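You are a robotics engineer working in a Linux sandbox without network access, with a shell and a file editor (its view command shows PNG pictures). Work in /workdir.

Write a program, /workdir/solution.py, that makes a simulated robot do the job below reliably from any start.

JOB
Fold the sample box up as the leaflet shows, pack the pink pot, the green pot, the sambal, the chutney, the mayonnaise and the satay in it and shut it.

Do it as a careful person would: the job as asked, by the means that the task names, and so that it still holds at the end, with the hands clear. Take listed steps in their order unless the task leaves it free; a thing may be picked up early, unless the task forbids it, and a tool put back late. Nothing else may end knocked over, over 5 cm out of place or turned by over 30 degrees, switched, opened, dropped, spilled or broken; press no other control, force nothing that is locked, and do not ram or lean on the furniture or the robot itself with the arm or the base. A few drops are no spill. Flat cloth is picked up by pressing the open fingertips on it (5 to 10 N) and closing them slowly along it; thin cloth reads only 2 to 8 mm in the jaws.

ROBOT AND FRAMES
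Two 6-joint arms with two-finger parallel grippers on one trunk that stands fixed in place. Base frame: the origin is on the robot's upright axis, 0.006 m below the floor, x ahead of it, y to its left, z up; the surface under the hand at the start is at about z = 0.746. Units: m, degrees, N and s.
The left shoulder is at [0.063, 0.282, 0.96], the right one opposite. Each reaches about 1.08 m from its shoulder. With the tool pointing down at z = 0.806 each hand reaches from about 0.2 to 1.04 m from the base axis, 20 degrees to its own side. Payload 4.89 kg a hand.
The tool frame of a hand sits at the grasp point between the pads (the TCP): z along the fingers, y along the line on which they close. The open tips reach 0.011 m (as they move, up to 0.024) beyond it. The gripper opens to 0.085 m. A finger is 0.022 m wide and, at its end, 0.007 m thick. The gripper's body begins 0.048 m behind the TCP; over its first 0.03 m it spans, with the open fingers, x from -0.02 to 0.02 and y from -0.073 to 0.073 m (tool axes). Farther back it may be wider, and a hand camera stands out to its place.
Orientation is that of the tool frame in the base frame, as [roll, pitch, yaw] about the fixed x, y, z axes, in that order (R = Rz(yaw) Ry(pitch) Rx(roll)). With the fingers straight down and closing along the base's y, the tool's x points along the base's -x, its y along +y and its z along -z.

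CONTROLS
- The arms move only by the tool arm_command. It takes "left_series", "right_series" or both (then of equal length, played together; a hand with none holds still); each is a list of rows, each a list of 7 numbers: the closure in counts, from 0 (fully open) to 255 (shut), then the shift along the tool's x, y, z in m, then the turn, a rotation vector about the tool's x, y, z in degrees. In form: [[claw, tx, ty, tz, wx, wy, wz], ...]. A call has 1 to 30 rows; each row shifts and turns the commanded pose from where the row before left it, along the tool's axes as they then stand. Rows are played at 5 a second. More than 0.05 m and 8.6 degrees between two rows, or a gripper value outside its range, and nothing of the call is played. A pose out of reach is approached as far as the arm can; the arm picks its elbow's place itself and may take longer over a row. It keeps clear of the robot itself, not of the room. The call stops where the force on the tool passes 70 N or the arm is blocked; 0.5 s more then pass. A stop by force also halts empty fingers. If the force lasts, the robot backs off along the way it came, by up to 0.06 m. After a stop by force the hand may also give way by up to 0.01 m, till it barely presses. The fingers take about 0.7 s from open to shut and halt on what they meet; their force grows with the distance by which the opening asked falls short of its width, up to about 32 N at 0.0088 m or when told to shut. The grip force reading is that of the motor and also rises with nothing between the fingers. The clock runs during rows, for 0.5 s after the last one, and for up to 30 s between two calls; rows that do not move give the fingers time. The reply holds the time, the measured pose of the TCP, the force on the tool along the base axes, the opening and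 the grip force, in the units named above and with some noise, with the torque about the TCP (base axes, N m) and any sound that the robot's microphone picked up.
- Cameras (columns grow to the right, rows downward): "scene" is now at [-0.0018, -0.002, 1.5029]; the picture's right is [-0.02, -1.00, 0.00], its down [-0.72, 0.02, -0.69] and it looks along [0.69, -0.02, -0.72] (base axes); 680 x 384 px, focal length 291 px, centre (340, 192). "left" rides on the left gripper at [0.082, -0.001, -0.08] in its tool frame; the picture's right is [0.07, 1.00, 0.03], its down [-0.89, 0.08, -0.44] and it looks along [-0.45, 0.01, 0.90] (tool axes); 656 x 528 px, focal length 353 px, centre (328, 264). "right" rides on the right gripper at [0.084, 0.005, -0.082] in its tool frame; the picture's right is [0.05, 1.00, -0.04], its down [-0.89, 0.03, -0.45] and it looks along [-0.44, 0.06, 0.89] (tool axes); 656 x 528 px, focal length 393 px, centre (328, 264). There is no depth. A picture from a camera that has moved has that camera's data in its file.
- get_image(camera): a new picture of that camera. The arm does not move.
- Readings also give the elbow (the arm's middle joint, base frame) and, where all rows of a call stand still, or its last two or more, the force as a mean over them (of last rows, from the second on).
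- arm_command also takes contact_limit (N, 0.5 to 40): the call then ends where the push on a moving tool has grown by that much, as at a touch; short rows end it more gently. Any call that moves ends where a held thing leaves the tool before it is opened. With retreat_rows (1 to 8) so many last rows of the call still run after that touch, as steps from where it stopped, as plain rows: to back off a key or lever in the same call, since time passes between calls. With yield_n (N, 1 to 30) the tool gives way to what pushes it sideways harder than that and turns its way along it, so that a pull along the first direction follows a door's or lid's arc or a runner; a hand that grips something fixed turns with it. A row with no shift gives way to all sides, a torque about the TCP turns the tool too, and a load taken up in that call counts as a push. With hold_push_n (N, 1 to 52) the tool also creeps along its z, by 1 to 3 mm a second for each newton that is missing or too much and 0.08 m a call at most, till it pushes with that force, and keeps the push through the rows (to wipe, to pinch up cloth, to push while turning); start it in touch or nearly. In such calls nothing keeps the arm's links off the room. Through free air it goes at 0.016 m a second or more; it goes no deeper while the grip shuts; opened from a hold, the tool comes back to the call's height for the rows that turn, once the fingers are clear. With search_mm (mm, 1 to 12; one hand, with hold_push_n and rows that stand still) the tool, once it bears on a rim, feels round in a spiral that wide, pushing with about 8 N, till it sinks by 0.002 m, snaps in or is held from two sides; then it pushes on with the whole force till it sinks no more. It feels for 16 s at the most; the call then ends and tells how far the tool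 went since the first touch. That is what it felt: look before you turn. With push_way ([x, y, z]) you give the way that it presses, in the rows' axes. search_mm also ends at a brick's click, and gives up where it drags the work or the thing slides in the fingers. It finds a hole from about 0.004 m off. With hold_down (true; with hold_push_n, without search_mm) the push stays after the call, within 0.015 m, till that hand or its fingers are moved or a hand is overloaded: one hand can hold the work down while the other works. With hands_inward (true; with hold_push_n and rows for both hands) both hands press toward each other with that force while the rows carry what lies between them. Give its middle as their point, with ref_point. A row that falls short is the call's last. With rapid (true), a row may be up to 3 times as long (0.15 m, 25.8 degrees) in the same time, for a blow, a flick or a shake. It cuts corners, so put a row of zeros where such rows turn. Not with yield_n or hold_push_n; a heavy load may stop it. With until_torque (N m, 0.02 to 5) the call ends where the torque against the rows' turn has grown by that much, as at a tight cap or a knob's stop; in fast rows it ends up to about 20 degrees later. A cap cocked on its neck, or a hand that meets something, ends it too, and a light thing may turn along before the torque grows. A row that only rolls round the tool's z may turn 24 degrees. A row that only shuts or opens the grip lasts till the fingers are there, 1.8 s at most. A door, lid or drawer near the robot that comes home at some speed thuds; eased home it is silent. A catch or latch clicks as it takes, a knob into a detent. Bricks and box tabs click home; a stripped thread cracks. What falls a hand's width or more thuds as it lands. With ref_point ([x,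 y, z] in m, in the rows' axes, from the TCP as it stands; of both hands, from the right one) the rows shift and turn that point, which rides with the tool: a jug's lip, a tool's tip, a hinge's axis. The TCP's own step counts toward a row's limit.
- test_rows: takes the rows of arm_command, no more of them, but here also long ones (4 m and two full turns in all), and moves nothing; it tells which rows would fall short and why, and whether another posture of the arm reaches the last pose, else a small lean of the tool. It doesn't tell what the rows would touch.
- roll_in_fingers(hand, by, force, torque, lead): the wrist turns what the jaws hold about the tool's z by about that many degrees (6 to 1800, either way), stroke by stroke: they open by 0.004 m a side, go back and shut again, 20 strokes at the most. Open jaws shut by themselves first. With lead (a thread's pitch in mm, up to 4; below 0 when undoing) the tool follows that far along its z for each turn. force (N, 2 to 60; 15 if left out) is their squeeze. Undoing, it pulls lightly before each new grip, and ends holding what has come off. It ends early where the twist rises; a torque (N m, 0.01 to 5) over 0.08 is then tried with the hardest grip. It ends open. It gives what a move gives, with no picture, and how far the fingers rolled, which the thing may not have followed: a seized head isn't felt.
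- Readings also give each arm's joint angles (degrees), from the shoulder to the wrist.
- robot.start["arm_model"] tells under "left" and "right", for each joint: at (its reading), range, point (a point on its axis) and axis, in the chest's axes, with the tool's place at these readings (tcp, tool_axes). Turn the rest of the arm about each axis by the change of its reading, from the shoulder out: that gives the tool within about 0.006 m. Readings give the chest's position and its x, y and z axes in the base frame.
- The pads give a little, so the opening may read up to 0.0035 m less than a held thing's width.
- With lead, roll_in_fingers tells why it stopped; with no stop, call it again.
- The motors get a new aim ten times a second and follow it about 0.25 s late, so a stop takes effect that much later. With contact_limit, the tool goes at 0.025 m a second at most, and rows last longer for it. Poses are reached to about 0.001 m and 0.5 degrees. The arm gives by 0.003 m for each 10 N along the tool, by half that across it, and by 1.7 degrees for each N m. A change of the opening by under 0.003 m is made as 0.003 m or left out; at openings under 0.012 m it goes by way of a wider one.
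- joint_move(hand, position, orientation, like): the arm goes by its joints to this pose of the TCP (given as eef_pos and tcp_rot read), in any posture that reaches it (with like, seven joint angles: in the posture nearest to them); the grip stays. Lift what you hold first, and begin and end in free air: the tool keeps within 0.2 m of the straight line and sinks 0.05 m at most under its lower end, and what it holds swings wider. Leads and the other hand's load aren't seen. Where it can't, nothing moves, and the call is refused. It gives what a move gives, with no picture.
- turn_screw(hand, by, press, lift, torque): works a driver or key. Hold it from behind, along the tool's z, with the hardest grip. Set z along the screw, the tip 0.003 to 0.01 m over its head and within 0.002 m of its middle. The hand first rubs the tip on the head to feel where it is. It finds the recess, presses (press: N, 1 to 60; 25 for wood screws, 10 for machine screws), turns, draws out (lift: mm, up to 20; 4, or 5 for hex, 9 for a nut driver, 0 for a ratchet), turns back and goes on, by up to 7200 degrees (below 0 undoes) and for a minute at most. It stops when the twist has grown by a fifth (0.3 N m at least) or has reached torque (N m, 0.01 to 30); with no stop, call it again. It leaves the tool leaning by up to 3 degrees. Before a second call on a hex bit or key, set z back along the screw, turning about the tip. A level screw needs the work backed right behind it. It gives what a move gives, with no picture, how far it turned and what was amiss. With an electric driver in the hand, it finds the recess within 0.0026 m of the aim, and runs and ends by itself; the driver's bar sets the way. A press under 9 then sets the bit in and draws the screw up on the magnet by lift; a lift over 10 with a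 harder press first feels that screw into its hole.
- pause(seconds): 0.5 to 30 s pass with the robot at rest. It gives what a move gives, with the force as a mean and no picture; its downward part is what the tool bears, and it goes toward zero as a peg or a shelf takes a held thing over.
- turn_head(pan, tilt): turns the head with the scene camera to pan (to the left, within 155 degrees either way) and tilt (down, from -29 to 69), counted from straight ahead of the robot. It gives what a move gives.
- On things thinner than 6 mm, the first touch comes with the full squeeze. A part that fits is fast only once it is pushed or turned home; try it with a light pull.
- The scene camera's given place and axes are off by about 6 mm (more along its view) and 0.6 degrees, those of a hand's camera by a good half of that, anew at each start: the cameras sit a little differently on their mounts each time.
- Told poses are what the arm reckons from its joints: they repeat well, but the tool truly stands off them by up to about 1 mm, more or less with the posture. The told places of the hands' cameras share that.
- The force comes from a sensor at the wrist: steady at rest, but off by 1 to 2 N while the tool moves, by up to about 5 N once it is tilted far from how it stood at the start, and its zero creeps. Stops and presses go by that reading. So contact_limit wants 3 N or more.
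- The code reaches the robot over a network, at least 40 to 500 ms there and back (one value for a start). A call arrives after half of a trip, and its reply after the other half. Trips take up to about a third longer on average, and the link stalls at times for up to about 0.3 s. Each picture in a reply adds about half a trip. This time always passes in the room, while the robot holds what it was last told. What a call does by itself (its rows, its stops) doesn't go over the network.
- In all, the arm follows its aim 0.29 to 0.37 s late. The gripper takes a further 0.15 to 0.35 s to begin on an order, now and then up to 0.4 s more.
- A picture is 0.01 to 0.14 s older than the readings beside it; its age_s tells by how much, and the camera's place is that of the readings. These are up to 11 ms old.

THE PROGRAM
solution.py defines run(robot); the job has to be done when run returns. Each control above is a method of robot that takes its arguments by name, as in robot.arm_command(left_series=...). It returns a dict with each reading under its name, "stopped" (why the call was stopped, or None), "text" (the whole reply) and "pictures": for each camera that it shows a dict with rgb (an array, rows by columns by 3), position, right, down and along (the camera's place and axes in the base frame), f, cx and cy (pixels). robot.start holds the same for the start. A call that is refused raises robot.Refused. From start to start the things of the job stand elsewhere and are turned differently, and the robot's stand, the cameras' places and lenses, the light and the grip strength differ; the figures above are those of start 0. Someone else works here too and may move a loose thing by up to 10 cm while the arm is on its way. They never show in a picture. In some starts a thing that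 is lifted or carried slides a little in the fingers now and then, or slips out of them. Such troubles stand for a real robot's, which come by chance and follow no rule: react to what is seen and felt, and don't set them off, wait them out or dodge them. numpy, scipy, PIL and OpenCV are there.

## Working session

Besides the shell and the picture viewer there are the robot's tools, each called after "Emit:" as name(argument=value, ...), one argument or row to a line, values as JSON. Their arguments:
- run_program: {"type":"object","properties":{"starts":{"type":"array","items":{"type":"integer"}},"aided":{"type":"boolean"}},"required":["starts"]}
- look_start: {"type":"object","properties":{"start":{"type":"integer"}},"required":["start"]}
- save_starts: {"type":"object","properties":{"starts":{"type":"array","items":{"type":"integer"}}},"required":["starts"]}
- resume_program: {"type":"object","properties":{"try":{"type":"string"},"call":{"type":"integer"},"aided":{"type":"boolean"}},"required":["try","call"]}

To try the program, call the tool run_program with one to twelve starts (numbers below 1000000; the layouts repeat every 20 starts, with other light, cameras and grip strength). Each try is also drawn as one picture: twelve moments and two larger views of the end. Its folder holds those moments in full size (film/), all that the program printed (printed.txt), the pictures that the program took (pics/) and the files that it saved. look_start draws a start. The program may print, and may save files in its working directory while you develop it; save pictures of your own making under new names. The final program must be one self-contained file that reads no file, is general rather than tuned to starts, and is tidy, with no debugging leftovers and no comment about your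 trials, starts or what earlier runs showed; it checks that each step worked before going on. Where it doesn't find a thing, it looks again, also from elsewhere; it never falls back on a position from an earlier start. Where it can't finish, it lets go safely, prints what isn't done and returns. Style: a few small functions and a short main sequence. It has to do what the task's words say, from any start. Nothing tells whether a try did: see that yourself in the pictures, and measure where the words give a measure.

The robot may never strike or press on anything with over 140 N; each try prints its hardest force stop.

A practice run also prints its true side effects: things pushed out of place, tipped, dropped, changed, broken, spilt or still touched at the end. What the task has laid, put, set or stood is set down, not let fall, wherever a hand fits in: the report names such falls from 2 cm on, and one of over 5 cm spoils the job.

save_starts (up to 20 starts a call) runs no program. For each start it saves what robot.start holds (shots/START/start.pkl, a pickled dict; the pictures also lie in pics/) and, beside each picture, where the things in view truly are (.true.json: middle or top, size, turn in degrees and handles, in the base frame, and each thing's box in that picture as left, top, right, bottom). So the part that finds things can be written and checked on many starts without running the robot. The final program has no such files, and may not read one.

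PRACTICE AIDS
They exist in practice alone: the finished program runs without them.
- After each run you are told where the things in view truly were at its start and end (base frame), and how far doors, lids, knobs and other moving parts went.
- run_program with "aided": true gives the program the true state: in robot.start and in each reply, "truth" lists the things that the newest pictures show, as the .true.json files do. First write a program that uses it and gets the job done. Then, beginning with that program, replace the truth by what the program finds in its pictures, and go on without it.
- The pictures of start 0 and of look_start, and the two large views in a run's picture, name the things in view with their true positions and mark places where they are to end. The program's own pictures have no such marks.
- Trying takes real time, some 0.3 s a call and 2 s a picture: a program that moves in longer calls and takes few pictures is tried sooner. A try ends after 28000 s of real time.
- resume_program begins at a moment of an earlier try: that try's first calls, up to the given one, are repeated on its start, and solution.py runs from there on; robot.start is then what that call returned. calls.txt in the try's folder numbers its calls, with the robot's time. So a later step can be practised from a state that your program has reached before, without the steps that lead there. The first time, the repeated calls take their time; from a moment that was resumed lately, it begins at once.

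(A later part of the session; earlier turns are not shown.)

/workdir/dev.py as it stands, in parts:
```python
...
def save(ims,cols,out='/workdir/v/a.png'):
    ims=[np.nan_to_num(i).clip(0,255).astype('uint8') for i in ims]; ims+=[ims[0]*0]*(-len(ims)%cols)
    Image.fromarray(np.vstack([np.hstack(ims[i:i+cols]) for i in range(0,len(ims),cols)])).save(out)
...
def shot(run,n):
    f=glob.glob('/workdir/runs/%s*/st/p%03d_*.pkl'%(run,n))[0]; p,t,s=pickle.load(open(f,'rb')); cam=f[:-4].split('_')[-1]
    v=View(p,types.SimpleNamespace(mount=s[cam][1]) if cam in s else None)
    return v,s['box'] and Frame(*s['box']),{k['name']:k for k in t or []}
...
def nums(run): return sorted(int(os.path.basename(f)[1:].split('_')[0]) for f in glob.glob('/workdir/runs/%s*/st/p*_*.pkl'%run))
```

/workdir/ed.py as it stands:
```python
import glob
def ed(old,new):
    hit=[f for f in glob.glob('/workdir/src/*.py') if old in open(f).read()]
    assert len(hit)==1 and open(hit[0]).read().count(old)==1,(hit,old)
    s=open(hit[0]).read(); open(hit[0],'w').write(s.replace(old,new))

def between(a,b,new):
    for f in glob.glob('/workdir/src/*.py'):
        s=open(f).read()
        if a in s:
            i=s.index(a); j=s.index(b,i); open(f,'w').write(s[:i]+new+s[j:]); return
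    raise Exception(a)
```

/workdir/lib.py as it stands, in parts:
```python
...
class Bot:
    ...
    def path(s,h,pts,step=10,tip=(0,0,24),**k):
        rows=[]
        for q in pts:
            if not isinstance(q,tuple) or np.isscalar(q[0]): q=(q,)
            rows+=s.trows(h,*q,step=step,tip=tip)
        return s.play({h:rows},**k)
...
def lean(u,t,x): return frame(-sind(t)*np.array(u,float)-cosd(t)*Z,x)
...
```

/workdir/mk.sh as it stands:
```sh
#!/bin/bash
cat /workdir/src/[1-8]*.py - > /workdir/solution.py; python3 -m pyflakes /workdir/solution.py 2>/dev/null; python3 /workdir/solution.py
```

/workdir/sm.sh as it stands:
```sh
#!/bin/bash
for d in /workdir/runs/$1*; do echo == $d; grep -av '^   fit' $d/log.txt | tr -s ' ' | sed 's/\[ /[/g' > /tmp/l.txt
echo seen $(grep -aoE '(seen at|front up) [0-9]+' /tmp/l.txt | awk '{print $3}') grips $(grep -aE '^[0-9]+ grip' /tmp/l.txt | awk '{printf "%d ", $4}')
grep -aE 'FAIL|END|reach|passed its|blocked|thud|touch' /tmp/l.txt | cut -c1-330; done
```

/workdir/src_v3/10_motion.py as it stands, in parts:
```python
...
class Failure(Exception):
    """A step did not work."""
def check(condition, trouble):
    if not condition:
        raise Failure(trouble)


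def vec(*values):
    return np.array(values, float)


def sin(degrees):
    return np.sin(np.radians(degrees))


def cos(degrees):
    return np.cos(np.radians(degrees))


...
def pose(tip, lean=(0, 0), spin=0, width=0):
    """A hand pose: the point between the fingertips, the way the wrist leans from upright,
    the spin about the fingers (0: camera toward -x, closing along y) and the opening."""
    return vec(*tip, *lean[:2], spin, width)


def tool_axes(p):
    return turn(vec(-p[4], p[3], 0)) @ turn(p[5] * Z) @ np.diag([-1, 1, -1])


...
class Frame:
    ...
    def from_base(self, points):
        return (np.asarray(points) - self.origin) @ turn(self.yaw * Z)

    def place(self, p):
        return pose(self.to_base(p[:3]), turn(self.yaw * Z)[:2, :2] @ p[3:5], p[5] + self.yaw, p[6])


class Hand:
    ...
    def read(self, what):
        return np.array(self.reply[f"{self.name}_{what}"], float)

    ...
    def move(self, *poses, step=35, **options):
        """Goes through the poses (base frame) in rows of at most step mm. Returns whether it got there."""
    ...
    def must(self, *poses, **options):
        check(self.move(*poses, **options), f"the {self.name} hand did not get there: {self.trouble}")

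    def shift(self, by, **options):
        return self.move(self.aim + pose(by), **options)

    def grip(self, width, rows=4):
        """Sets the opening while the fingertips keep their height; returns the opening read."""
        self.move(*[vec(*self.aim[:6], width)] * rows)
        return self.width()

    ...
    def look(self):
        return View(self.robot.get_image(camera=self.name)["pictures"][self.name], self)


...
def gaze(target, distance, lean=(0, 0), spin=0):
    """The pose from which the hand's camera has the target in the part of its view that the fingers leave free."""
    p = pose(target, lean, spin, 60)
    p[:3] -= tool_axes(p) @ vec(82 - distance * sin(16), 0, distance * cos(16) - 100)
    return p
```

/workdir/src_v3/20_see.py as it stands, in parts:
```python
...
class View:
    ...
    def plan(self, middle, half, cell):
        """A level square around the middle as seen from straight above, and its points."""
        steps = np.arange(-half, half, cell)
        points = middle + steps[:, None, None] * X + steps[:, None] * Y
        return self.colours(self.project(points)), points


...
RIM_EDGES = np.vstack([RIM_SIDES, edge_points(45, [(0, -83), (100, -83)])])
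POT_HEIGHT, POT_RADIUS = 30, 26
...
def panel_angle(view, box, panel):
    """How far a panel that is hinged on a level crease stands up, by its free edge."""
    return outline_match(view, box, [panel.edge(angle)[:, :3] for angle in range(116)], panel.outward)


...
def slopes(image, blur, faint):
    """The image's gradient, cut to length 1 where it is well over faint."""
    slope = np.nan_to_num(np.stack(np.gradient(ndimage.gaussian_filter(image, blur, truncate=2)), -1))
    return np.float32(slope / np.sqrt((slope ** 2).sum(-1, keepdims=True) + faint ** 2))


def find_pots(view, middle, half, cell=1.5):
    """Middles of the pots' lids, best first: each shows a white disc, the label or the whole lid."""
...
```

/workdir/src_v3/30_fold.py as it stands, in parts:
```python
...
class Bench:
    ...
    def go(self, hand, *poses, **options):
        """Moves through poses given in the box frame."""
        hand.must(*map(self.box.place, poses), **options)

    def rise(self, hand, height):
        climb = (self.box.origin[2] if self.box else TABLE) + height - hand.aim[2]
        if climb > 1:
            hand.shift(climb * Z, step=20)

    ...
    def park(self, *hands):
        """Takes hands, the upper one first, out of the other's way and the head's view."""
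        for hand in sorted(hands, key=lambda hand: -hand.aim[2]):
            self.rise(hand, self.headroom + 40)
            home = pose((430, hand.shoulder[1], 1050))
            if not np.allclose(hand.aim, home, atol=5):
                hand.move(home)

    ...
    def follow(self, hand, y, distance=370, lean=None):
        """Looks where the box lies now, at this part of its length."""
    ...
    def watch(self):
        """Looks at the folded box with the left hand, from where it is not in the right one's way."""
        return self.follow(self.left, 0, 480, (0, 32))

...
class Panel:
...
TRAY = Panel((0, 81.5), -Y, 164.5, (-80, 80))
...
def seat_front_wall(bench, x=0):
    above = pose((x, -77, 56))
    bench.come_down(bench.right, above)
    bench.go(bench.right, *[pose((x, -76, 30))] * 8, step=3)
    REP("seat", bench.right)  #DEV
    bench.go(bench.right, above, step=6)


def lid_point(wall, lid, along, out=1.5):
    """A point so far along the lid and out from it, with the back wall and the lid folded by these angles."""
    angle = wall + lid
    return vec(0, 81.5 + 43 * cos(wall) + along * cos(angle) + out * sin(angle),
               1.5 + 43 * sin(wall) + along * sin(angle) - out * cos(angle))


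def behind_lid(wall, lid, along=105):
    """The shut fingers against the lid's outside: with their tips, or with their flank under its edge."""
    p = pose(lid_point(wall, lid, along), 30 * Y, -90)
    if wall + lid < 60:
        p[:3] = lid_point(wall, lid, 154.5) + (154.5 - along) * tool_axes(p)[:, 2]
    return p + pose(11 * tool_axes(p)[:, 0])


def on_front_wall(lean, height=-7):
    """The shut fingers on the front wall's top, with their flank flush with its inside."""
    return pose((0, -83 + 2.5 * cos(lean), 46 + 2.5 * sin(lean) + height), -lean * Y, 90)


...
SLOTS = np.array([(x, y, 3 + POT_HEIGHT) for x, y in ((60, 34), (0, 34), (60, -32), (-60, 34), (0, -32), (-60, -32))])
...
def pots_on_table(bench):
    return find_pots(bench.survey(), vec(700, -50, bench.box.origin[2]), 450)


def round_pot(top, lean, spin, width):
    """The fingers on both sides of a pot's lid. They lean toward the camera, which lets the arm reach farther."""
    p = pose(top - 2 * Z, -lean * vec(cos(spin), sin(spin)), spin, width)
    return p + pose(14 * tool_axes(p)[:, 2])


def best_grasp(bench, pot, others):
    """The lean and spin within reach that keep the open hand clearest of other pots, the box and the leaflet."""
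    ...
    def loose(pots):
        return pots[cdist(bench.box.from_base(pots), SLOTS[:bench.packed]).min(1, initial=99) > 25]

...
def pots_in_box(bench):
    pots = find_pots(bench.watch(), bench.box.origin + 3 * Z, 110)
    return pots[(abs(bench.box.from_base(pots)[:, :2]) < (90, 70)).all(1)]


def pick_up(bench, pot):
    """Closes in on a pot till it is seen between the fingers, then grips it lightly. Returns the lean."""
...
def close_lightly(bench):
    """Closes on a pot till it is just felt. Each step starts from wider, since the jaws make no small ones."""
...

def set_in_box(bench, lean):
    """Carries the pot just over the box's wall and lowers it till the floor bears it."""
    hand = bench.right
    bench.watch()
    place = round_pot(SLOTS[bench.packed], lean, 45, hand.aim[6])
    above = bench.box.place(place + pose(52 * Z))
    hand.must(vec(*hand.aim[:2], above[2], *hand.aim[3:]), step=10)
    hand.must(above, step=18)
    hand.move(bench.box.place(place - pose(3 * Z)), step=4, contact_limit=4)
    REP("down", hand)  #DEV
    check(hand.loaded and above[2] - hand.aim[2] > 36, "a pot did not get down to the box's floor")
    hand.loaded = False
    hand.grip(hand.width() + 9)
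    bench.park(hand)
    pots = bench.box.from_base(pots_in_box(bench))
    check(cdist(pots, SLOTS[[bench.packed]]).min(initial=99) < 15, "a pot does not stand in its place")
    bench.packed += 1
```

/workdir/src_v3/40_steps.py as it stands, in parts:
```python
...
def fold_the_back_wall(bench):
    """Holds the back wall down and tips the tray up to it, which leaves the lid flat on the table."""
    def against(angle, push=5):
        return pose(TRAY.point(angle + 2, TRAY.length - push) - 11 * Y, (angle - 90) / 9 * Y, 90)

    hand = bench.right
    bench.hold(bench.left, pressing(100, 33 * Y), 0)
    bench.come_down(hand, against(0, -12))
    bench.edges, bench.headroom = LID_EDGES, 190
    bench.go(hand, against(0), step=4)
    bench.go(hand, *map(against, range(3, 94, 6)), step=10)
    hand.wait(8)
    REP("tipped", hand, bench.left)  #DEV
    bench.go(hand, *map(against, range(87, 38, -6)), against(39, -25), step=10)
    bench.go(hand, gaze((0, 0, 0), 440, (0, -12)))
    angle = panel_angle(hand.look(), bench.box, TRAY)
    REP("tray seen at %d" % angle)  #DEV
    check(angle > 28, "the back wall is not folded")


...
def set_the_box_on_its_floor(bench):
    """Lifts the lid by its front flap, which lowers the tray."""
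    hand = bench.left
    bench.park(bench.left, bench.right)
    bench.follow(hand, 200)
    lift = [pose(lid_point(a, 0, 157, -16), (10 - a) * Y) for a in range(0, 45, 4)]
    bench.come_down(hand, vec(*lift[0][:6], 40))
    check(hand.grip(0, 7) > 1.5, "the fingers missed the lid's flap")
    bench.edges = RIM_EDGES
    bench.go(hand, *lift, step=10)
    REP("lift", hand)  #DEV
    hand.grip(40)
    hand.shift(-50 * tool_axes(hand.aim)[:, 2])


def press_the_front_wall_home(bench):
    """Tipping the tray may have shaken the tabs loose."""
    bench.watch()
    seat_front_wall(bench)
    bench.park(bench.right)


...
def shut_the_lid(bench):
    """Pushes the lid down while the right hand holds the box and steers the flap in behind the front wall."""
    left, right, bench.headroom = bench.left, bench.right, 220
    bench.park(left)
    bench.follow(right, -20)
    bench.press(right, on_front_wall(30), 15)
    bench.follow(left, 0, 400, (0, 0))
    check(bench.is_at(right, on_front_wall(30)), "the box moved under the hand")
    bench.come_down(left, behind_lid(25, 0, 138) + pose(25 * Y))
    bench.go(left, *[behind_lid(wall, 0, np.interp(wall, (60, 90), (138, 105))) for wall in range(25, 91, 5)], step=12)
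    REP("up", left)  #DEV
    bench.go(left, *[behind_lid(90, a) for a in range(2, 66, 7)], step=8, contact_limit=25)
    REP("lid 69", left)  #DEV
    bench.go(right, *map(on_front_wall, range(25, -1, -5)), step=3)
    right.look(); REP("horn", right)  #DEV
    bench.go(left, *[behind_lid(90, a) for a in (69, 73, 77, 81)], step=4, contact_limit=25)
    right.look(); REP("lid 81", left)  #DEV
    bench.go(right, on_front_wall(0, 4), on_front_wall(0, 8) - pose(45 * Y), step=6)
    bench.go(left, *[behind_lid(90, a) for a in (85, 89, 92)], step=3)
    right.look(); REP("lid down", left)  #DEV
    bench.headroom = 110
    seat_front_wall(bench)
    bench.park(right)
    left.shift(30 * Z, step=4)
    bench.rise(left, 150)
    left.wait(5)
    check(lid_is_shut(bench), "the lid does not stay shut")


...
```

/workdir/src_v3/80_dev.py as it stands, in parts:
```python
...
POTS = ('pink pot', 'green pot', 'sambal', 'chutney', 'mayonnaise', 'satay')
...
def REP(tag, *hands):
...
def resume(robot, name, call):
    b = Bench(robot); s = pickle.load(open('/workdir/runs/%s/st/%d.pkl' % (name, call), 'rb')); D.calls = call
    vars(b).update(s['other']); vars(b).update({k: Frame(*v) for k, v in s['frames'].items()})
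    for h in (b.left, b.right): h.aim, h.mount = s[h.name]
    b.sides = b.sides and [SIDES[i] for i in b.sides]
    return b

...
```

```bash
cd /workdir && grep -av '^   fit' runs/061*/log.txt | tr -s ' '| sed -E 's/ F\[[^]]*\]//; s/ e\[[^]]*\]//'; sed -n '398,413p' runs/060_start111/calls.txt | tr '\n' ';'
```

```text
50.5:50.4:0.1 50.2:50.4:0.1 49.8:50.4:0.1 49.5:50.0:1.9 49.1:50.0:0.3 48.8:50.0:2.4 48.5:50.0:3.5 48.1:50.0:34.3
377 free FW=89 IW=88 LLW=96 LF=62 RFE=90 WT=91
50.3:50.4:0.1 50.0:50.4:0.1 49.6:50.0:1.4 49.3:50.0:0.2 49.0:49.6:2.8 48.6:49.6:3.1 48.3:49.6:3.7 47.9:49.6:34.7
390 free
50.2:50.4:0.1 49.8:50.4:0.1 49.5:49.6:1.0 49.1:49.6:0.5 48.8:49.6:2.3
402 up 2.6 r[ 180 -259 63] w49.6 pin[ 181. -258. 66.] t0
406 free pin[ 181. -258. 16.] t0
50.0:50.4:0.1 49.6:49.6:0.4 49.3:49.6:0.0 49.0:49.6:0.0 48.6:49.6:2.4
418 up 2.2 r[ 180 -259 63] w49.6 pin[ 181. -257. 66.] t0
422 free pin[ 181. -257. 16.] t0
50.5:50.4:0.2 50.2:50.4:0.0 49.8:50.4:0.0 49.5:50.0:0.8 49.1:50.0:2.6
434 up 2.0 r[ -29 -172 64] w50.0 chu[ -27. -171. 66.] t0 LFE=90 LS=89 RS=89
438 free chu[ -27. -171. 16.] t0
50.3:50.8:0.0 50.0:50.8:0.1 49.6:50.0:1.2
448 up 1.6 r[ -29 -172 63] w50.0 chu[ -27. -171. 66.] t0
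452 free chu[ -27. -170. 16.] t0
50.2:50.4:0.5 49.8:50.4:0.6 49.5:50.0:1.9 49.1:50.0:1.1 48.8:50.0:2.6! 48.5:49.6:3.3 48.1:49.2:6.0 47.8:49.6:5.0 47.4:49.2:7.1 47.1:49.2:7.0 46.8:49.2:7.3 46.4:48.8:8.9 46.1:48.8:9.2
471 free
50.5:50.8:0.0 50.2:50.0:0.2 49.8:50.0:0.0 49.5:50.0:0.0 49.1:50.0:1.6
483 up 1.1 r[ -39 -268 64] w50.0 sam[ -39. -267. 66.] t0
487 free sam[ -39. -267. 16.] t0
50.3:50.4:0.2 50.0:50.4:0.0 49.6:50.0:0.9 49.3:50.0:0.4 49.0:49.6:1.3 48.6:49.6:2.5 48.3:49.6:2.8 47.9:50.4:0.0!! 47.6:49.2:6.3 47.3:49.2:4.6 46.9:49.2:6.1 46.6:49.2:7.0 46.2:48.8:9.1
506 free
398 984.6 s get_image;399 987.2 s arm_command;400 989.9 s arm_command;401 992.8 s arm_command;402 995.3 s arm_command;403 997.8 s arm_command;404 1000.5 s arm_command;405 1003.2 s arm_command;406 1006.4 s arm_command;407 1007.3 s arm_command;408 1008.5 s arm_command;409 1010.4 s arm_command;410 1012.0 s arm_command;411 1012.0 s get_image;412 1014.4 s arm_command;413 1016.0 s arm_command;
```

```bash
cd /workdir && python3 - <<'E'
from ed import ed, between
between("def close_lightly(bench):","def set_in_box",'''def close_lightly(bench, hand):
    """Closes on a pot till it is just felt. Each step starts from wider, since the jaws make no small ones."""
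    width = max(bench.pot_widths, default=51) + 2.5
    for _ in range(32):
        hand.move(*[vec(*hand.aim[:6], opening) for opening in [width + 4] * 4 + [width] * 5])
        squeeze = hand.read("grip_force")
        if 1.5 < squeeze < 8:
            REP(" grip %d %.1f" % (width, squeeze), hand)  #DEV
            hand.loaded = True
            bench.pot_widths.append(width)
            return
        width += 0.3 if squeeze >= 8 else -0.5
    raise Failure("the fingers missed a pot")


''')
ed("    close_lightly(bench)\n","    close_lightly(bench, hand)\n")
ed("def find_pots(view, middle, half, cell=1.5):","def find_pots(view, middle, half, least=0.88):")
ed("    size = int(30 / cell)\n","    cell, size = 1.5, 20\n")
ed("& (score > 0.88)","& (score > least)")
E
cat > t_hover.py <<'E'
from dev import *
import re
def score(view, middle, half, faint=0.02):
    cell,size=1.5,20
    rgb, points = view.plan(middle + POT_HEIGHT * Z, half + 30, cell)
    slope = slopes(np.log(rgb.min(-1) + 10), 1, faint * cell)
    offsets = np.moveaxis(np.mgrid[-size:size + 1, -size:size + 1], 0, -1) * cell
    distance = np.linalg.norm(offsets, axis=-1, keepdims=True) + 1e-6
    rings = [np.exp(-((distance - radius) / cell) ** 2) for radius in np.arange(15, 27.1, cell / 2)]
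    s = np.max([cv2.matchTemplate(slope, np.float32(-offsets / distance * ring / ring.sum()), cv2.TM_CCORR) for ring in rings], 0)
    return s.max(), points[size:-size, size:-size].reshape(-1,3)[s.argmax()]
for d in sorted(glob.glob('runs/0[4-9]*')):
    if not os.path.exists(d+'/log.txt'): continue
    o=[]
    for m in re.finditer(r'^(\d+) hover \(.*?\) \[([^\]]*)\]',open(d+'/log.txt').read(),re.M):
        v,b,t=shot(d[5:],int(m[1])); p=vec(*map(float,m[2].split())); 
        s,q=score(v,p-30*Z,12)
        k=min((k for k in t if k in POTS),key=lambda k:np.hypot(*(1000*vec(*t[k]['centre'])-p)[:2]),default=None)
        if k is None: continue
        e=np.hypot(*(1000*vec(*t[k]['centre'])-q)[:2])
        neg=max(score(v,p-30*Z+r*vec(cos(a),sin(a),0),12)[0] for a in range(0,360,90) for r in (25,))
        if k=='mayonnaise' or s<.93: o.append('%s %.2f e%.0f n%.2f'%(k[:3],s,e,neg))
    if o: print(d,*o,sep=' | ')
E
python3 t_hover.py
```

```text
runs/040_start5 | may 0.89 e2 n0.60
runs/044_start3 | may 0.96 e2 n0.39
runs/045_start0 | may 0.97 e2 n0.33
runs/050_start4 | may 0.91 e3 n0.51
runs/050_start7 | may 0.93 e2 n0.55
runs/050_start8 | may 0.93 e1 n0.47
runs/060_start109 | may 0.87 e2 n0.46 | may 0.86 e1 n0.48 | may 0.88 e1 n0.43 | may 0.89 e2 n0.44
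runs/060_start110 | may 0.89 e2 n0.46
runs/060_start111 | may 0.96 e3 n0.41 | may 0.96 e2 n0.42
runs/060_start112 | may 0.95 e3 n0.60
runs/060_start114 | may 0.43 e87 n0.46 | may 0.76 e1 n0.47 | may 0.78 e2 n0.50 | may 0.77 e2 n0.45 | may 0.77 e1 n0.46 | may 0.77 e2 n0.51 | may 0.77 e2 n0.46 | may 0.77 e1 n0.48 | may 0.76 e2 n0.53 | may 0.74 e2 n0.50 | may 0.74 e1 n0.52 | may 0.76 e2 n0.50
runs/060_start115 | may 0.93 e2 n0.65
```

```bash
cd /workdir && grep -a FAIL runs/060_start112/log.txt | tr -s ' ' | cut -c150-520; python3 - <<'E'
from ed import ed, between
between("def pick_up(bench, pot):","def close_lightly",'''def pick_up(bench, pot):
    """Closes in on a pot till it is seen between the fingers, or twice at one place, and grips it. Returns the lean."""
    hand = bench.right
    for attempt in range(4):
        bench.rise(hand, 110)
        hand.move(gaze(pot, 290, (-12, -8), 30))
        pots = loose(bench, find_pots(hand.look(), pot - POT_HEIGHT * Z, 160))
        check(len(pots), "a pot is gone from its place")
        distances = np.linalg.norm(pots - pot, axis=1)
        pot = pots[distances.argmin()]
        grasp = best_grasp(bench, pot, np.delete(pots, distances.argmin(), 0))
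        hand.move(round_pot(pot + 100 * Z, *grasp, 66))
        hand.must(round_pot(pot + 45 * Z, *grasp, 66))
        near = find_pots(hand.look(), pot - POT_HEIGHT * Z, 12, least=0.68)
        REP("hover %s %s %s" % (grasp, pot, near - pot), hand)  #DEV
        if len(near) or (attempt and distances.min() < 6):
            pot = near[0] if len(near) else pot
            hand.must(round_pot(pot + 25 * Z, *grasp, 66), round_pot(pot, *grasp, 66), step=5, contact_limit=6)
            close_lightly(bench, hand)
            return grasp[0]
    raise Failure("a pot is not under the hand")


''')
between("def next_pot(bench):","    check(len(pots), \"a pot is nowhere",'''def loose(bench, pots):
    """Those of the pots that are not yet set in their places."""
    return pots[cdist(bench.box.from_base(pots), SLOTS[:bench.packed]).min(1, initial=99) > 25]


def next_pot(bench):
    """A pot that fell in the box, else the farthest on the table."""
    pots = loose(bench, pots_in_box(bench))
    if not len(pots):
        pots = loose(bench, pots_on_table(bench))
    for x, y in ((500, -100), (800, -100), (800, -330), (500, -330), (450, 120), (760, 120)):
        if not len(pots):
            spot = vec(x, y, bench.box.origin[2])
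            bench.right.move(gaze(spot, 380, (0, -10)))
            pots = loose(bench, find_pots(bench.right.look(), spot, 250))
''')
E
cat > /tmp/exp2.py <<'E'
def run(robot):
    b=bench=resume(robot,"060_start112",457); left,right=b.left,b.right
    bench.go(right, *map(on_front_wall, np.linspace(25,LEAN,5)), step=3)
    right.look(); REP("horn", left, right)
    for a in range(67,83,2):
        ok=left.move(b.box.place(behind_lid(90, a)), step=4, contact_limit=25)
        right.look(); REP("lid %d"%a, left, right)
        if not ok: return
E
(cat /tmp/exp2.py; echo LEAN=0) | ./mk.sh
```

```text
anded pose now lies on t l[-1 -9 68] w0.0 F[1 1 2] r[ 2 -81 45] w0.0 F[ 1 -4 14] chu[-59. 37. 17.] t0 gre[-59. -28. 17.] t0 may[ 1. -28. 17.] t0 pin[63. 38. 17.] t0 sam[ 61. -28. 17.] t0 e[0 3 0] BW=86 L=83 LF=91 sat[ 2. 38. 17.] t0
```

Emit:
resume_program(
  try="060_start112",
  call=457,
  aided=true,
)

```text
start 112: the program ran to its end; ended at 1190 s after 18 calls; force stops 0; side effects: sample box roll is still touched; sample box lid is still touched; sample box flap is still touched; picture: runs/062_start112/film.png
truly, at the start (base frame, m): sample box middle [0.664, 0.212, 0.739], turned 125.0 degrees; pink pot middle [0.888, -0.088, 0.752], turned -72.0 degrees; sample box inside top [0.663, 0.211, 0.741], turned 125.0 degrees; green pot middle [0.55, -0.141, 0.752], turned -129.0 degrees; sambal middle [0.815, -0.107, 0.752], turned 18.0 degrees; chutney middle [0.706, -0.082, 0.752], turned 147.0 degrees; mayonnaise middle [0.571, -0.05, 0.752], turned -165.0 degrees; satay middle [0.813, 0.002, 0.752], turned -91.0 degrees; sample box right front ear middle [0.681, 0.373, 0.739], turned to -0.0 degrees (shut 90.0, open 0.0);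 sample box front wall middle [0.749, 0.271, 0.739], turned to -0.0 degrees (shut 90.0, open 0.0); sample box wall top middle [0.77, 0.285, 0.739], turned to -0.0 degrees (shut 90.0, open 0.0); sample box inner wall middle [0.79, 0.299, 0.739], turned to 0.0 degrees (shut 90.0, open 0.0); sample box right side middle [0.594, 0.314, 0.739], turned to 0.0 degrees (shut 90.0, open 0.0); leaflet middle [0.955, 0.274, 0.87], turned -80.0 degrees; sample box left front ear middle [0.82, 0.171, 0.739], turned to -0.0 degrees (shut 90.0, open 0.0); sample box right back ear middle [0.51, 0.255, 0.739], turned to 0.0 degrees (shut 90.0, open 0.0)
truly, at the end (base frame, m): sample box middle [0.573, 0.112, 0.739], turned 4.0 degrees; sample box lid flap middle [0.578, 0.044, 0.792], turned to 100.8 degrees (shut 90.0, open 0.0); sample box wall top middle [0.578, 0.033, 0.782], turned to 90.3 degrees (shut 90.0, open 0.0); sample box lid middle [0.573, 0.119, 0.796], turned to 81.0 degrees (shut 90.0, open 0.0); sample box front wall middle [0.579, 0.03, 0.761], turned to 89.2 degrees (shut 90.0, open 0.0); sample box inner wall middle [0.578, 0.037, 0.761], turned to 88.7 degrees (shut 90.0, open 0.0); sample box left front ear middle [0.504, 0.029, 0.761], turned to 89.5 degrees (shut 90.0, open 0.0); sample box right front ear middle [0.653, 0.039, 0.761], turned to 89.5 degrees (shut 90.0, open 0.0); sample box back wall middle [0.568, 0.194, 0.761], turned to 88.7 degrees (shut 90.0, open 0.0); sample box left lid wing middle [0.477, 0.107, 0.78], turned to 91.5 degrees (shut 90.0, open 0.0); sample box left side middle [0.472, 0.105, 0.761], turned to 89.2 degrees (shut 90.0, open 0.0); sample box right side middle [0.675, 0.119, 0.761], turned to 89.2 degrees (shut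 90.0, open 0.0); top rail middle [0.759, -0.17, 0.744], turned 10.0 degrees; top rail middle [0.745, -0.232, 0.744], turned 8.0 degrees; leaflet middle [0.955, 0.274, 0.87], turned -80.0 degrees
truly, parts that move: sample box right front ear turns from 90 (shut) to 0 (open) degrees: -0 at the start, -9.5 to 139.1 on the way, 89.5 at the end; sample box front wall turns from 90 (shut) to 0 (open) degrees: -0 at the start, -0 to 90.7 on the way, 89.2 at the end; sample box wall top turns from 90 (shut) to 0 (open) degrees: -0 at the start, -0 to 98 on the way, 90.3 at the end; sample box inner wall turns from 90 (shut) to 0 (open) degrees: 0 at the start, -0.5 to 111.8 on the way, 88.7 at the end; sample box right side turns from 90 (shut) to 0 (open) degrees: 0 at the start, 0 to 138.9 on the way, 89.2 at the end; sample box left front ear turns from 90 (shut) to 0 (open) degrees: -0 at the start, -8.1 to 137 on the way, 89.5 at the end; sample box right back ear turns from 90 (shut) to 0 (open) degrees: 0 at the start, -9.5 to 152.7 on the way, 87.9 at the end; sample box right lid wing turns from 90 (shut) to 0 (open) degrees: 0 at the start, 0 to 153.8 on the way, 91.4 at the end
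```

```bash
cd /workdir && sed -i "s/| sed 's\/\\\\\[ \/\[\/g' |/| sed 's\/\\\\[ \/[\/g' | sed -E \"s\/ (\${NOPOT:-XXX})\\\\[[^]]*\\\\] t0\/\/g\" |/" lg.sh; cat lg.sh; export NOPOT='pin|gre|sam|chu|may|sat'; ./lg.sh 062; (cat /tmp/exp2.py; echo LEAN=10) | ./mk.sh
```

```text
#!/bin/bash
for d in /workdir/runs/$1*; do echo == $d; grep -v '^   fit' $d/log.txt | tr -s ' ' | sed 's/\[ /[/g' | sed -E "s/ (${NOPOT:-XXX})\[[^]]*\] t0//g" | sed -E "s/ (${HIDE:-XXX})=-?[0-9]+//g" | cut -c1-230 | tail -${2:-100}; done
== /workdir/runs/062_start112
459 horn l[0 -2 87] w0.0 F[0 3 8] r[0 -80 45] w0.0 F[-4 -6 11] e[0 0 0] FW=90 IW=89 LFE=90 LLW=92 L=63 LF=97 RFE=90 WT=90
461 lid 67 l[-1 -4 83] w0.0 F[0 3 7] r[0 -80 45] w0.0 F[-4 -5 11] e[0 0 0] L=66 LF=100
463 lid 69 l[0 -5 80] w0.0 F[0 2 6] r[0 -80 45] w0.0 F[-4 -5 11] e[0 0 0] L=69 LF=102
465 lid 71 l[0 -6 77] w0.0 F[0 3 6] r[0 -80 45] w0.0 F[-4 -5 11] e[0 0 0] L=71
467 lid 73 l[0 -8 72] w0.0 F[0 3 4] r[1 -80 45] w0.0 F[-4 -5 11] e[0 0 0] BW=91 L=74 LF=103
469 lid 75 l[0 -8 70] w0.0 F[-1 5 8] r[1 -80 45] w0.0 F[-4 -6 11] e[0 0 0] L=76
471 lid 77 l[0 -9 69] w0.0 F[-3 8 13] r[1 -80 45] w0.0 F[-4 -6 11] e[0 0 0]
473 lid 79 l[-1 -8 67] w0.0 F[-6 10 18] r[1 -80 45] w0.0 F[-4 -7 11] e[0 0 0] L=78 LF=102
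475 lid 81 l[-1 -8 65] w0.0 F[-6 13 22] r[1 -81 45] w0.0 F[-4 -7 10] e[0 0 0] BW=89 L=81 LF=101
```

Emit:
resume_program(
  try="060_start112",
  call=457,
  aided=true,
)

```text
start 112: the program ran to its end; ended at 1189 s after 18 calls; force stops 0; side effects: sample box roll is still touched; sample box lid is still touched; sample box flap is still touched; picture: runs/063_start112/film.png
truly, at the start (base frame, m): sample box middle [0.664, 0.212, 0.739], turned 125.0 degrees; pink pot middle [0.888, -0.088, 0.752], turned -72.0 degrees; sample box inside top [0.663, 0.211, 0.741], turned 125.0 degrees; green pot middle [0.55, -0.141, 0.752], turned -129.0 degrees; sambal middle [0.815, -0.107, 0.752], turned 18.0 degrees; chutney middle [0.706, -0.082, 0.752], turned 147.0 degrees; mayonnaise middle [0.571, -0.05, 0.752], turned -165.0 degrees; satay middle [0.813, 0.002, 0.752], turned -91.0 degrees; sample box right front ear middle [0.681, 0.373, 0.739], turned to -0.0 degrees (shut 90.0, open 0.0); sample box front wall middle [0.749, 0.271, 0.739], turned to -0.0 degrees (shut 90.0, open 0.0); sample box wall top middle [0.77, 0.285, 0.739], turned to -0.0 degrees (shut 90.0, open 0.0); sample box inner wall middle [0.79, 0.299, 0.739], turned to 0.0 degrees (shut 90.0, open 0.0); sample box right side middle [0.594, 0.314, 0.739], turned to 0.0 degrees (shut 90.0, open 0.0); leaflet middle [0.955, 0.274, 0.87], turned -80.0 degrees; sample box left front ear middle [0.82, 0.171, 0.739], turned to -0.0 degrees (shut 90.0, open 0.0); sample box right back ear middle [0.51, 0.255, 0.739], turned to 0.0 degrees (shut 90.0, open 0.0)
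truly, at the end (base frame, m): sample box middle [0.573, 0.112, 0.739], turned 4.0 degrees; sample box wall top middle [0.578, 0.034, 0.782], turned to 90.3 degrees (shut 90.0, open 0.0); sample box lid flap middle [0.578, 0.044, 0.784], turned to 106.8 degrees (shut 90.0, open 0.0); sample box lid middle [0.573, 0.117, 0.792], turned to 82.4 degrees (shut 90.0, open 0.0); sample box front wall middle [0.579, 0.03, 0.761], turned to 89.3 degrees (shut 90.0, open 0.0); sample box inner wall middle [0.578, 0.037, 0.761], turned to 88.8 degrees (shut 90.0, open 0.0); sample box back wall middle [0.568, 0.193, 0.761], turned to 90.6 degrees (shut 90.0, open 0.0); sample box left lid wing middle [0.477, 0.106, 0.776], turned to 91.5 degrees (shut 90.0, open 0.0); sample box right lid wing middle [0.67, 0.119, 0.776], turned to 91.4 degrees (shut 90.0, open 0.0); sample box left side middle [0.472, 0.105, 0.761], turned to 89.2 degrees (shut 90.0, open 0.0); sample box right side middle [0.675, 0.119, 0.761], turned to 89.2 degrees (shut 90.0, open 0.0); top rail middle [0.759, -0.17, 0.744], turned 10.0 degrees; top rail middle [0.745, -0.232, 0.744], turned 8.0 degrees; leaflet middle [0.955, 0.274, 0.87], turned -80.0 degrees
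truly, parts that move: sample box right front ear turns from 90 (shut) to 0 (open) degrees: -0 at the start, -0 to -0 on the way, -0 at the end; sample box front wall turns from 90 (shut) to 0 (open) degrees: -0 at the start, -0 to 89.3 on the way, 89.3 at the end; sample box wall top turns from 90 (shut) to 0 (open) degrees: -0 at the start, -0 to 90.3 on the way, 90.3 at the end; sample box inner wall turns from 90 (shut) to 0 (open) degrees: 0 at the start, 0 to 88.8 on the way, 88.8 at the end; sample box right side turns from 90 (shut) to 0 (open) degrees: 0 at the start, 0 to 89.2 on the way, 89.2 at the end; sample box left front ear turns from 90 (shut) to 0 (open) degrees: -0 at the start, -0 to -0 on the way, -0 at the end; sample box right back ear turns from 90 (shut) to 0 (open) degrees: 0 at the start, 0 to 0 on the way, 0 at the end; sample box lid turns from 90 (shut) to 0 (open) degrees: 64.8 at the start, 63 to 82.4 on the way, 82.4 at the end
```

```bash
cd /workdir && export NOPOT='pin|gre|sam|chu|may|sat'; ./lg.sh 063; python3 - <<'E'
from dev import *
ims=[cv2.resize(shot(r,n)[0].rgb[130:450,130:530],None,fx=1.1,fy=1.1) for r in ('062','063') for n in np.array(nums(r))[[0,5,-1]]]
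save(ims,3)
E
```

```text
== /workdir/runs/063_start112
459 horn l[0 -2 87] w0.0 F[0 4 7] r[0 -80 45] w0.0 F[-4 -6 11] e[0 0 0] BW=91 FW=89 IW=89 LLW=92 L=63 LF=83 RLW=91 WT=90
461 lid 67 l[0 -2 87] w0.0 F[-3 8 15] r[0 -80 45] w0.0 F[-4 -5 10] e[0 0 0]
463 lid 69 l[0 -4 82] w0.0 F[-2 5 10] r[0 -80 45] w0.0 F[-3 -5 11] e[0 0 0] L=67 LF=93
465 lid 71 l[0 -6 77] w0.0 F[0 5 7] r[0 -80 45] w0.0 F[-3 -5 11] e[0 0 0] L=71 LF=98
467 lid 73 l[-1 -8 73] w0.0 F[1 4 7] r[1 -80 45] w0.0 F[-3 -4 10] e[0 0 0] L=74 LF=102
469 lid 75 l[0 -9 69] w0.0 F[-1 4 5] r[1 -80 45] w0.0 F[-3 -4 11] e[0 0 0] L=76
471 lid 77 l[0 -10 66] w0.0 F[0 4 6] r[1 -80 45] w0.0 F[-3 -5 11] e[0 0 0] L=79 LF=103
473 lid 79 l[-1 -11 63] w0.0 F[0 5 8] r[1 -80 45] w0.0 F[-3 -5 11] e[0 0 0] L=81 LF=105
475 lid 81 l[0 -11 61] w0.0 F[-2 5 11] r[1 -80 45] w0.0 F[-3 -4 11] e[0 0 0] L=82 LF=107
```

View /workdir/v/a.png

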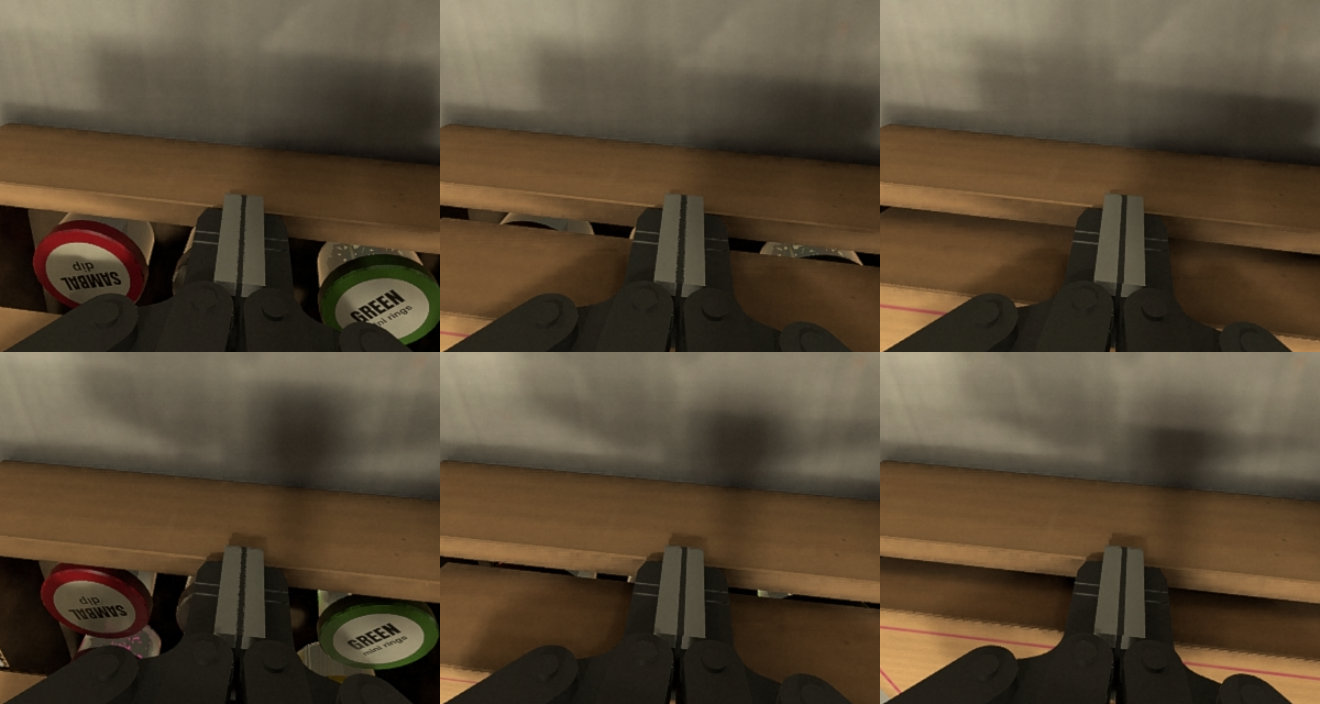

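```bash
cd /workdir && python3 - <<'E'
from ed import ed, between
between("    right.look(); REP(\"horn\"","    bench.headroom = 110\n",'''    bench.go(left, behind_lid(90, 69), behind_lid(90, 72), step=4, contact_limit=25)
    REP("lid 72", left, right)  #DEV
    bench.go(right, on_front_wall(5), on_front_wall(9), step=3)
    bench.go(left, behind_lid(90, 76), behind_lid(90, 80), step=4, contact_limit=25)
    REP("lid 80", left, right)  #DEV
    bench.go(right, on_front_wall(9, 4), on_front_wall(9, 8) - pose(45 * Y), step=6)
    bench.go(left, *[behind_lid(90, a) for a in (85, 89, 92)], step=3)
    REP("lid down", left)  #DEV
''')
ed("""    bench.go(hand, gaze((0, 0, 0), 440, (0, -12)))
    angle = panel_angle(hand.look(), bench.box, TRAY)
    REP("tray seen at %d" % angle)  #DEV
    check(angle > 28, "the back wall is not folded")
""","""    check(tray_is_tipped(bench), "the back wall is not folded")
""")
ed("def lid_point(",'''def tray_is_tipped(bench):
    bench.go(bench.right, gaze((0, 0, 0), 440, (0, -12)))
    angle = panel_angle(bench.right.look(), bench.box, TRAY)
    REP("tray seen at %d" % angle)  #DEV
    return angle > 28


def lid_point(''')
ed("""    bench.edges = RIM_EDGES
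    bench.go(hand, *lift, step=10)
    REP("lift", hand)  #DEV
    hand.grip(40)
    hand.shift(-50 * tool_axes(hand.aim)[:, 2])
""","""    bench.go(hand, *lift, step=10)
    REP("lift", hand)  #DEV
    hand.grip(40)
    hand.shift(-50 * tool_axes(hand.aim)[:, 2])
    bench.park(hand)
    check(not tray_is_tipped(bench), "the tray is still tipped up")
    bench.edges = RIM_EDGES
""")
ed("""    bench.watch()
    seat_front_wall(bench)
    bench.park(bench.right)""","""    bench.follow(bench.right, -20)
    seat_front_wall(bench)
    bench.park(bench.right)""")
between("def set_in_box(bench, lean):","    hand.move(bench.box.place(place - pose",'''def set_in_box(bench, lean):
    """Carries the pot low over the others, lifts it just over the box's wall and lowers it to the floor."""
    hand = bench.right
    bench.watch()
    place = round_pot(SLOTS[bench.packed], lean, 45, hand.aim[6])
    above = bench.box.place(place + pose(52 * Z))
    path = np.linspace(hand.aim, above, 12)
    from_rim = cdist(bench.box.from_base(path[:, :3])[:, :2], RIM_EDGES[:, :2]).min(1)
    path[:, 2] = above[2] - np.clip(from_rim - 60, 0, 12)
    hand.must(path[0], step=10)
    hand.must(*path[1:], step=18)
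''')
ed("above[2] - hand.aim[2] > 36","above[2] - hand.aim[2] > 40")
E
./mk.sh </dev/null; sed -i "s/grep -aE 'FAIL|END|reach|passed its|blocked|thud|touch' \/tmp\/l.txt | cut -c1-330/grep -aE 'FAIL|END|passed its|blocked|thud|touch|crack' \/tmp\/l.txt | sed 's\/\\\\.0\/\/g' | cut -c1-300/" sm.sh; cat sm.sh | tail -1
```

```text
grep -aE 'FAIL|END|passed its|blocked|thud|touch|crack' /tmp/l.txt | sed 's/\.0//g' | cut -c1-300; done
```

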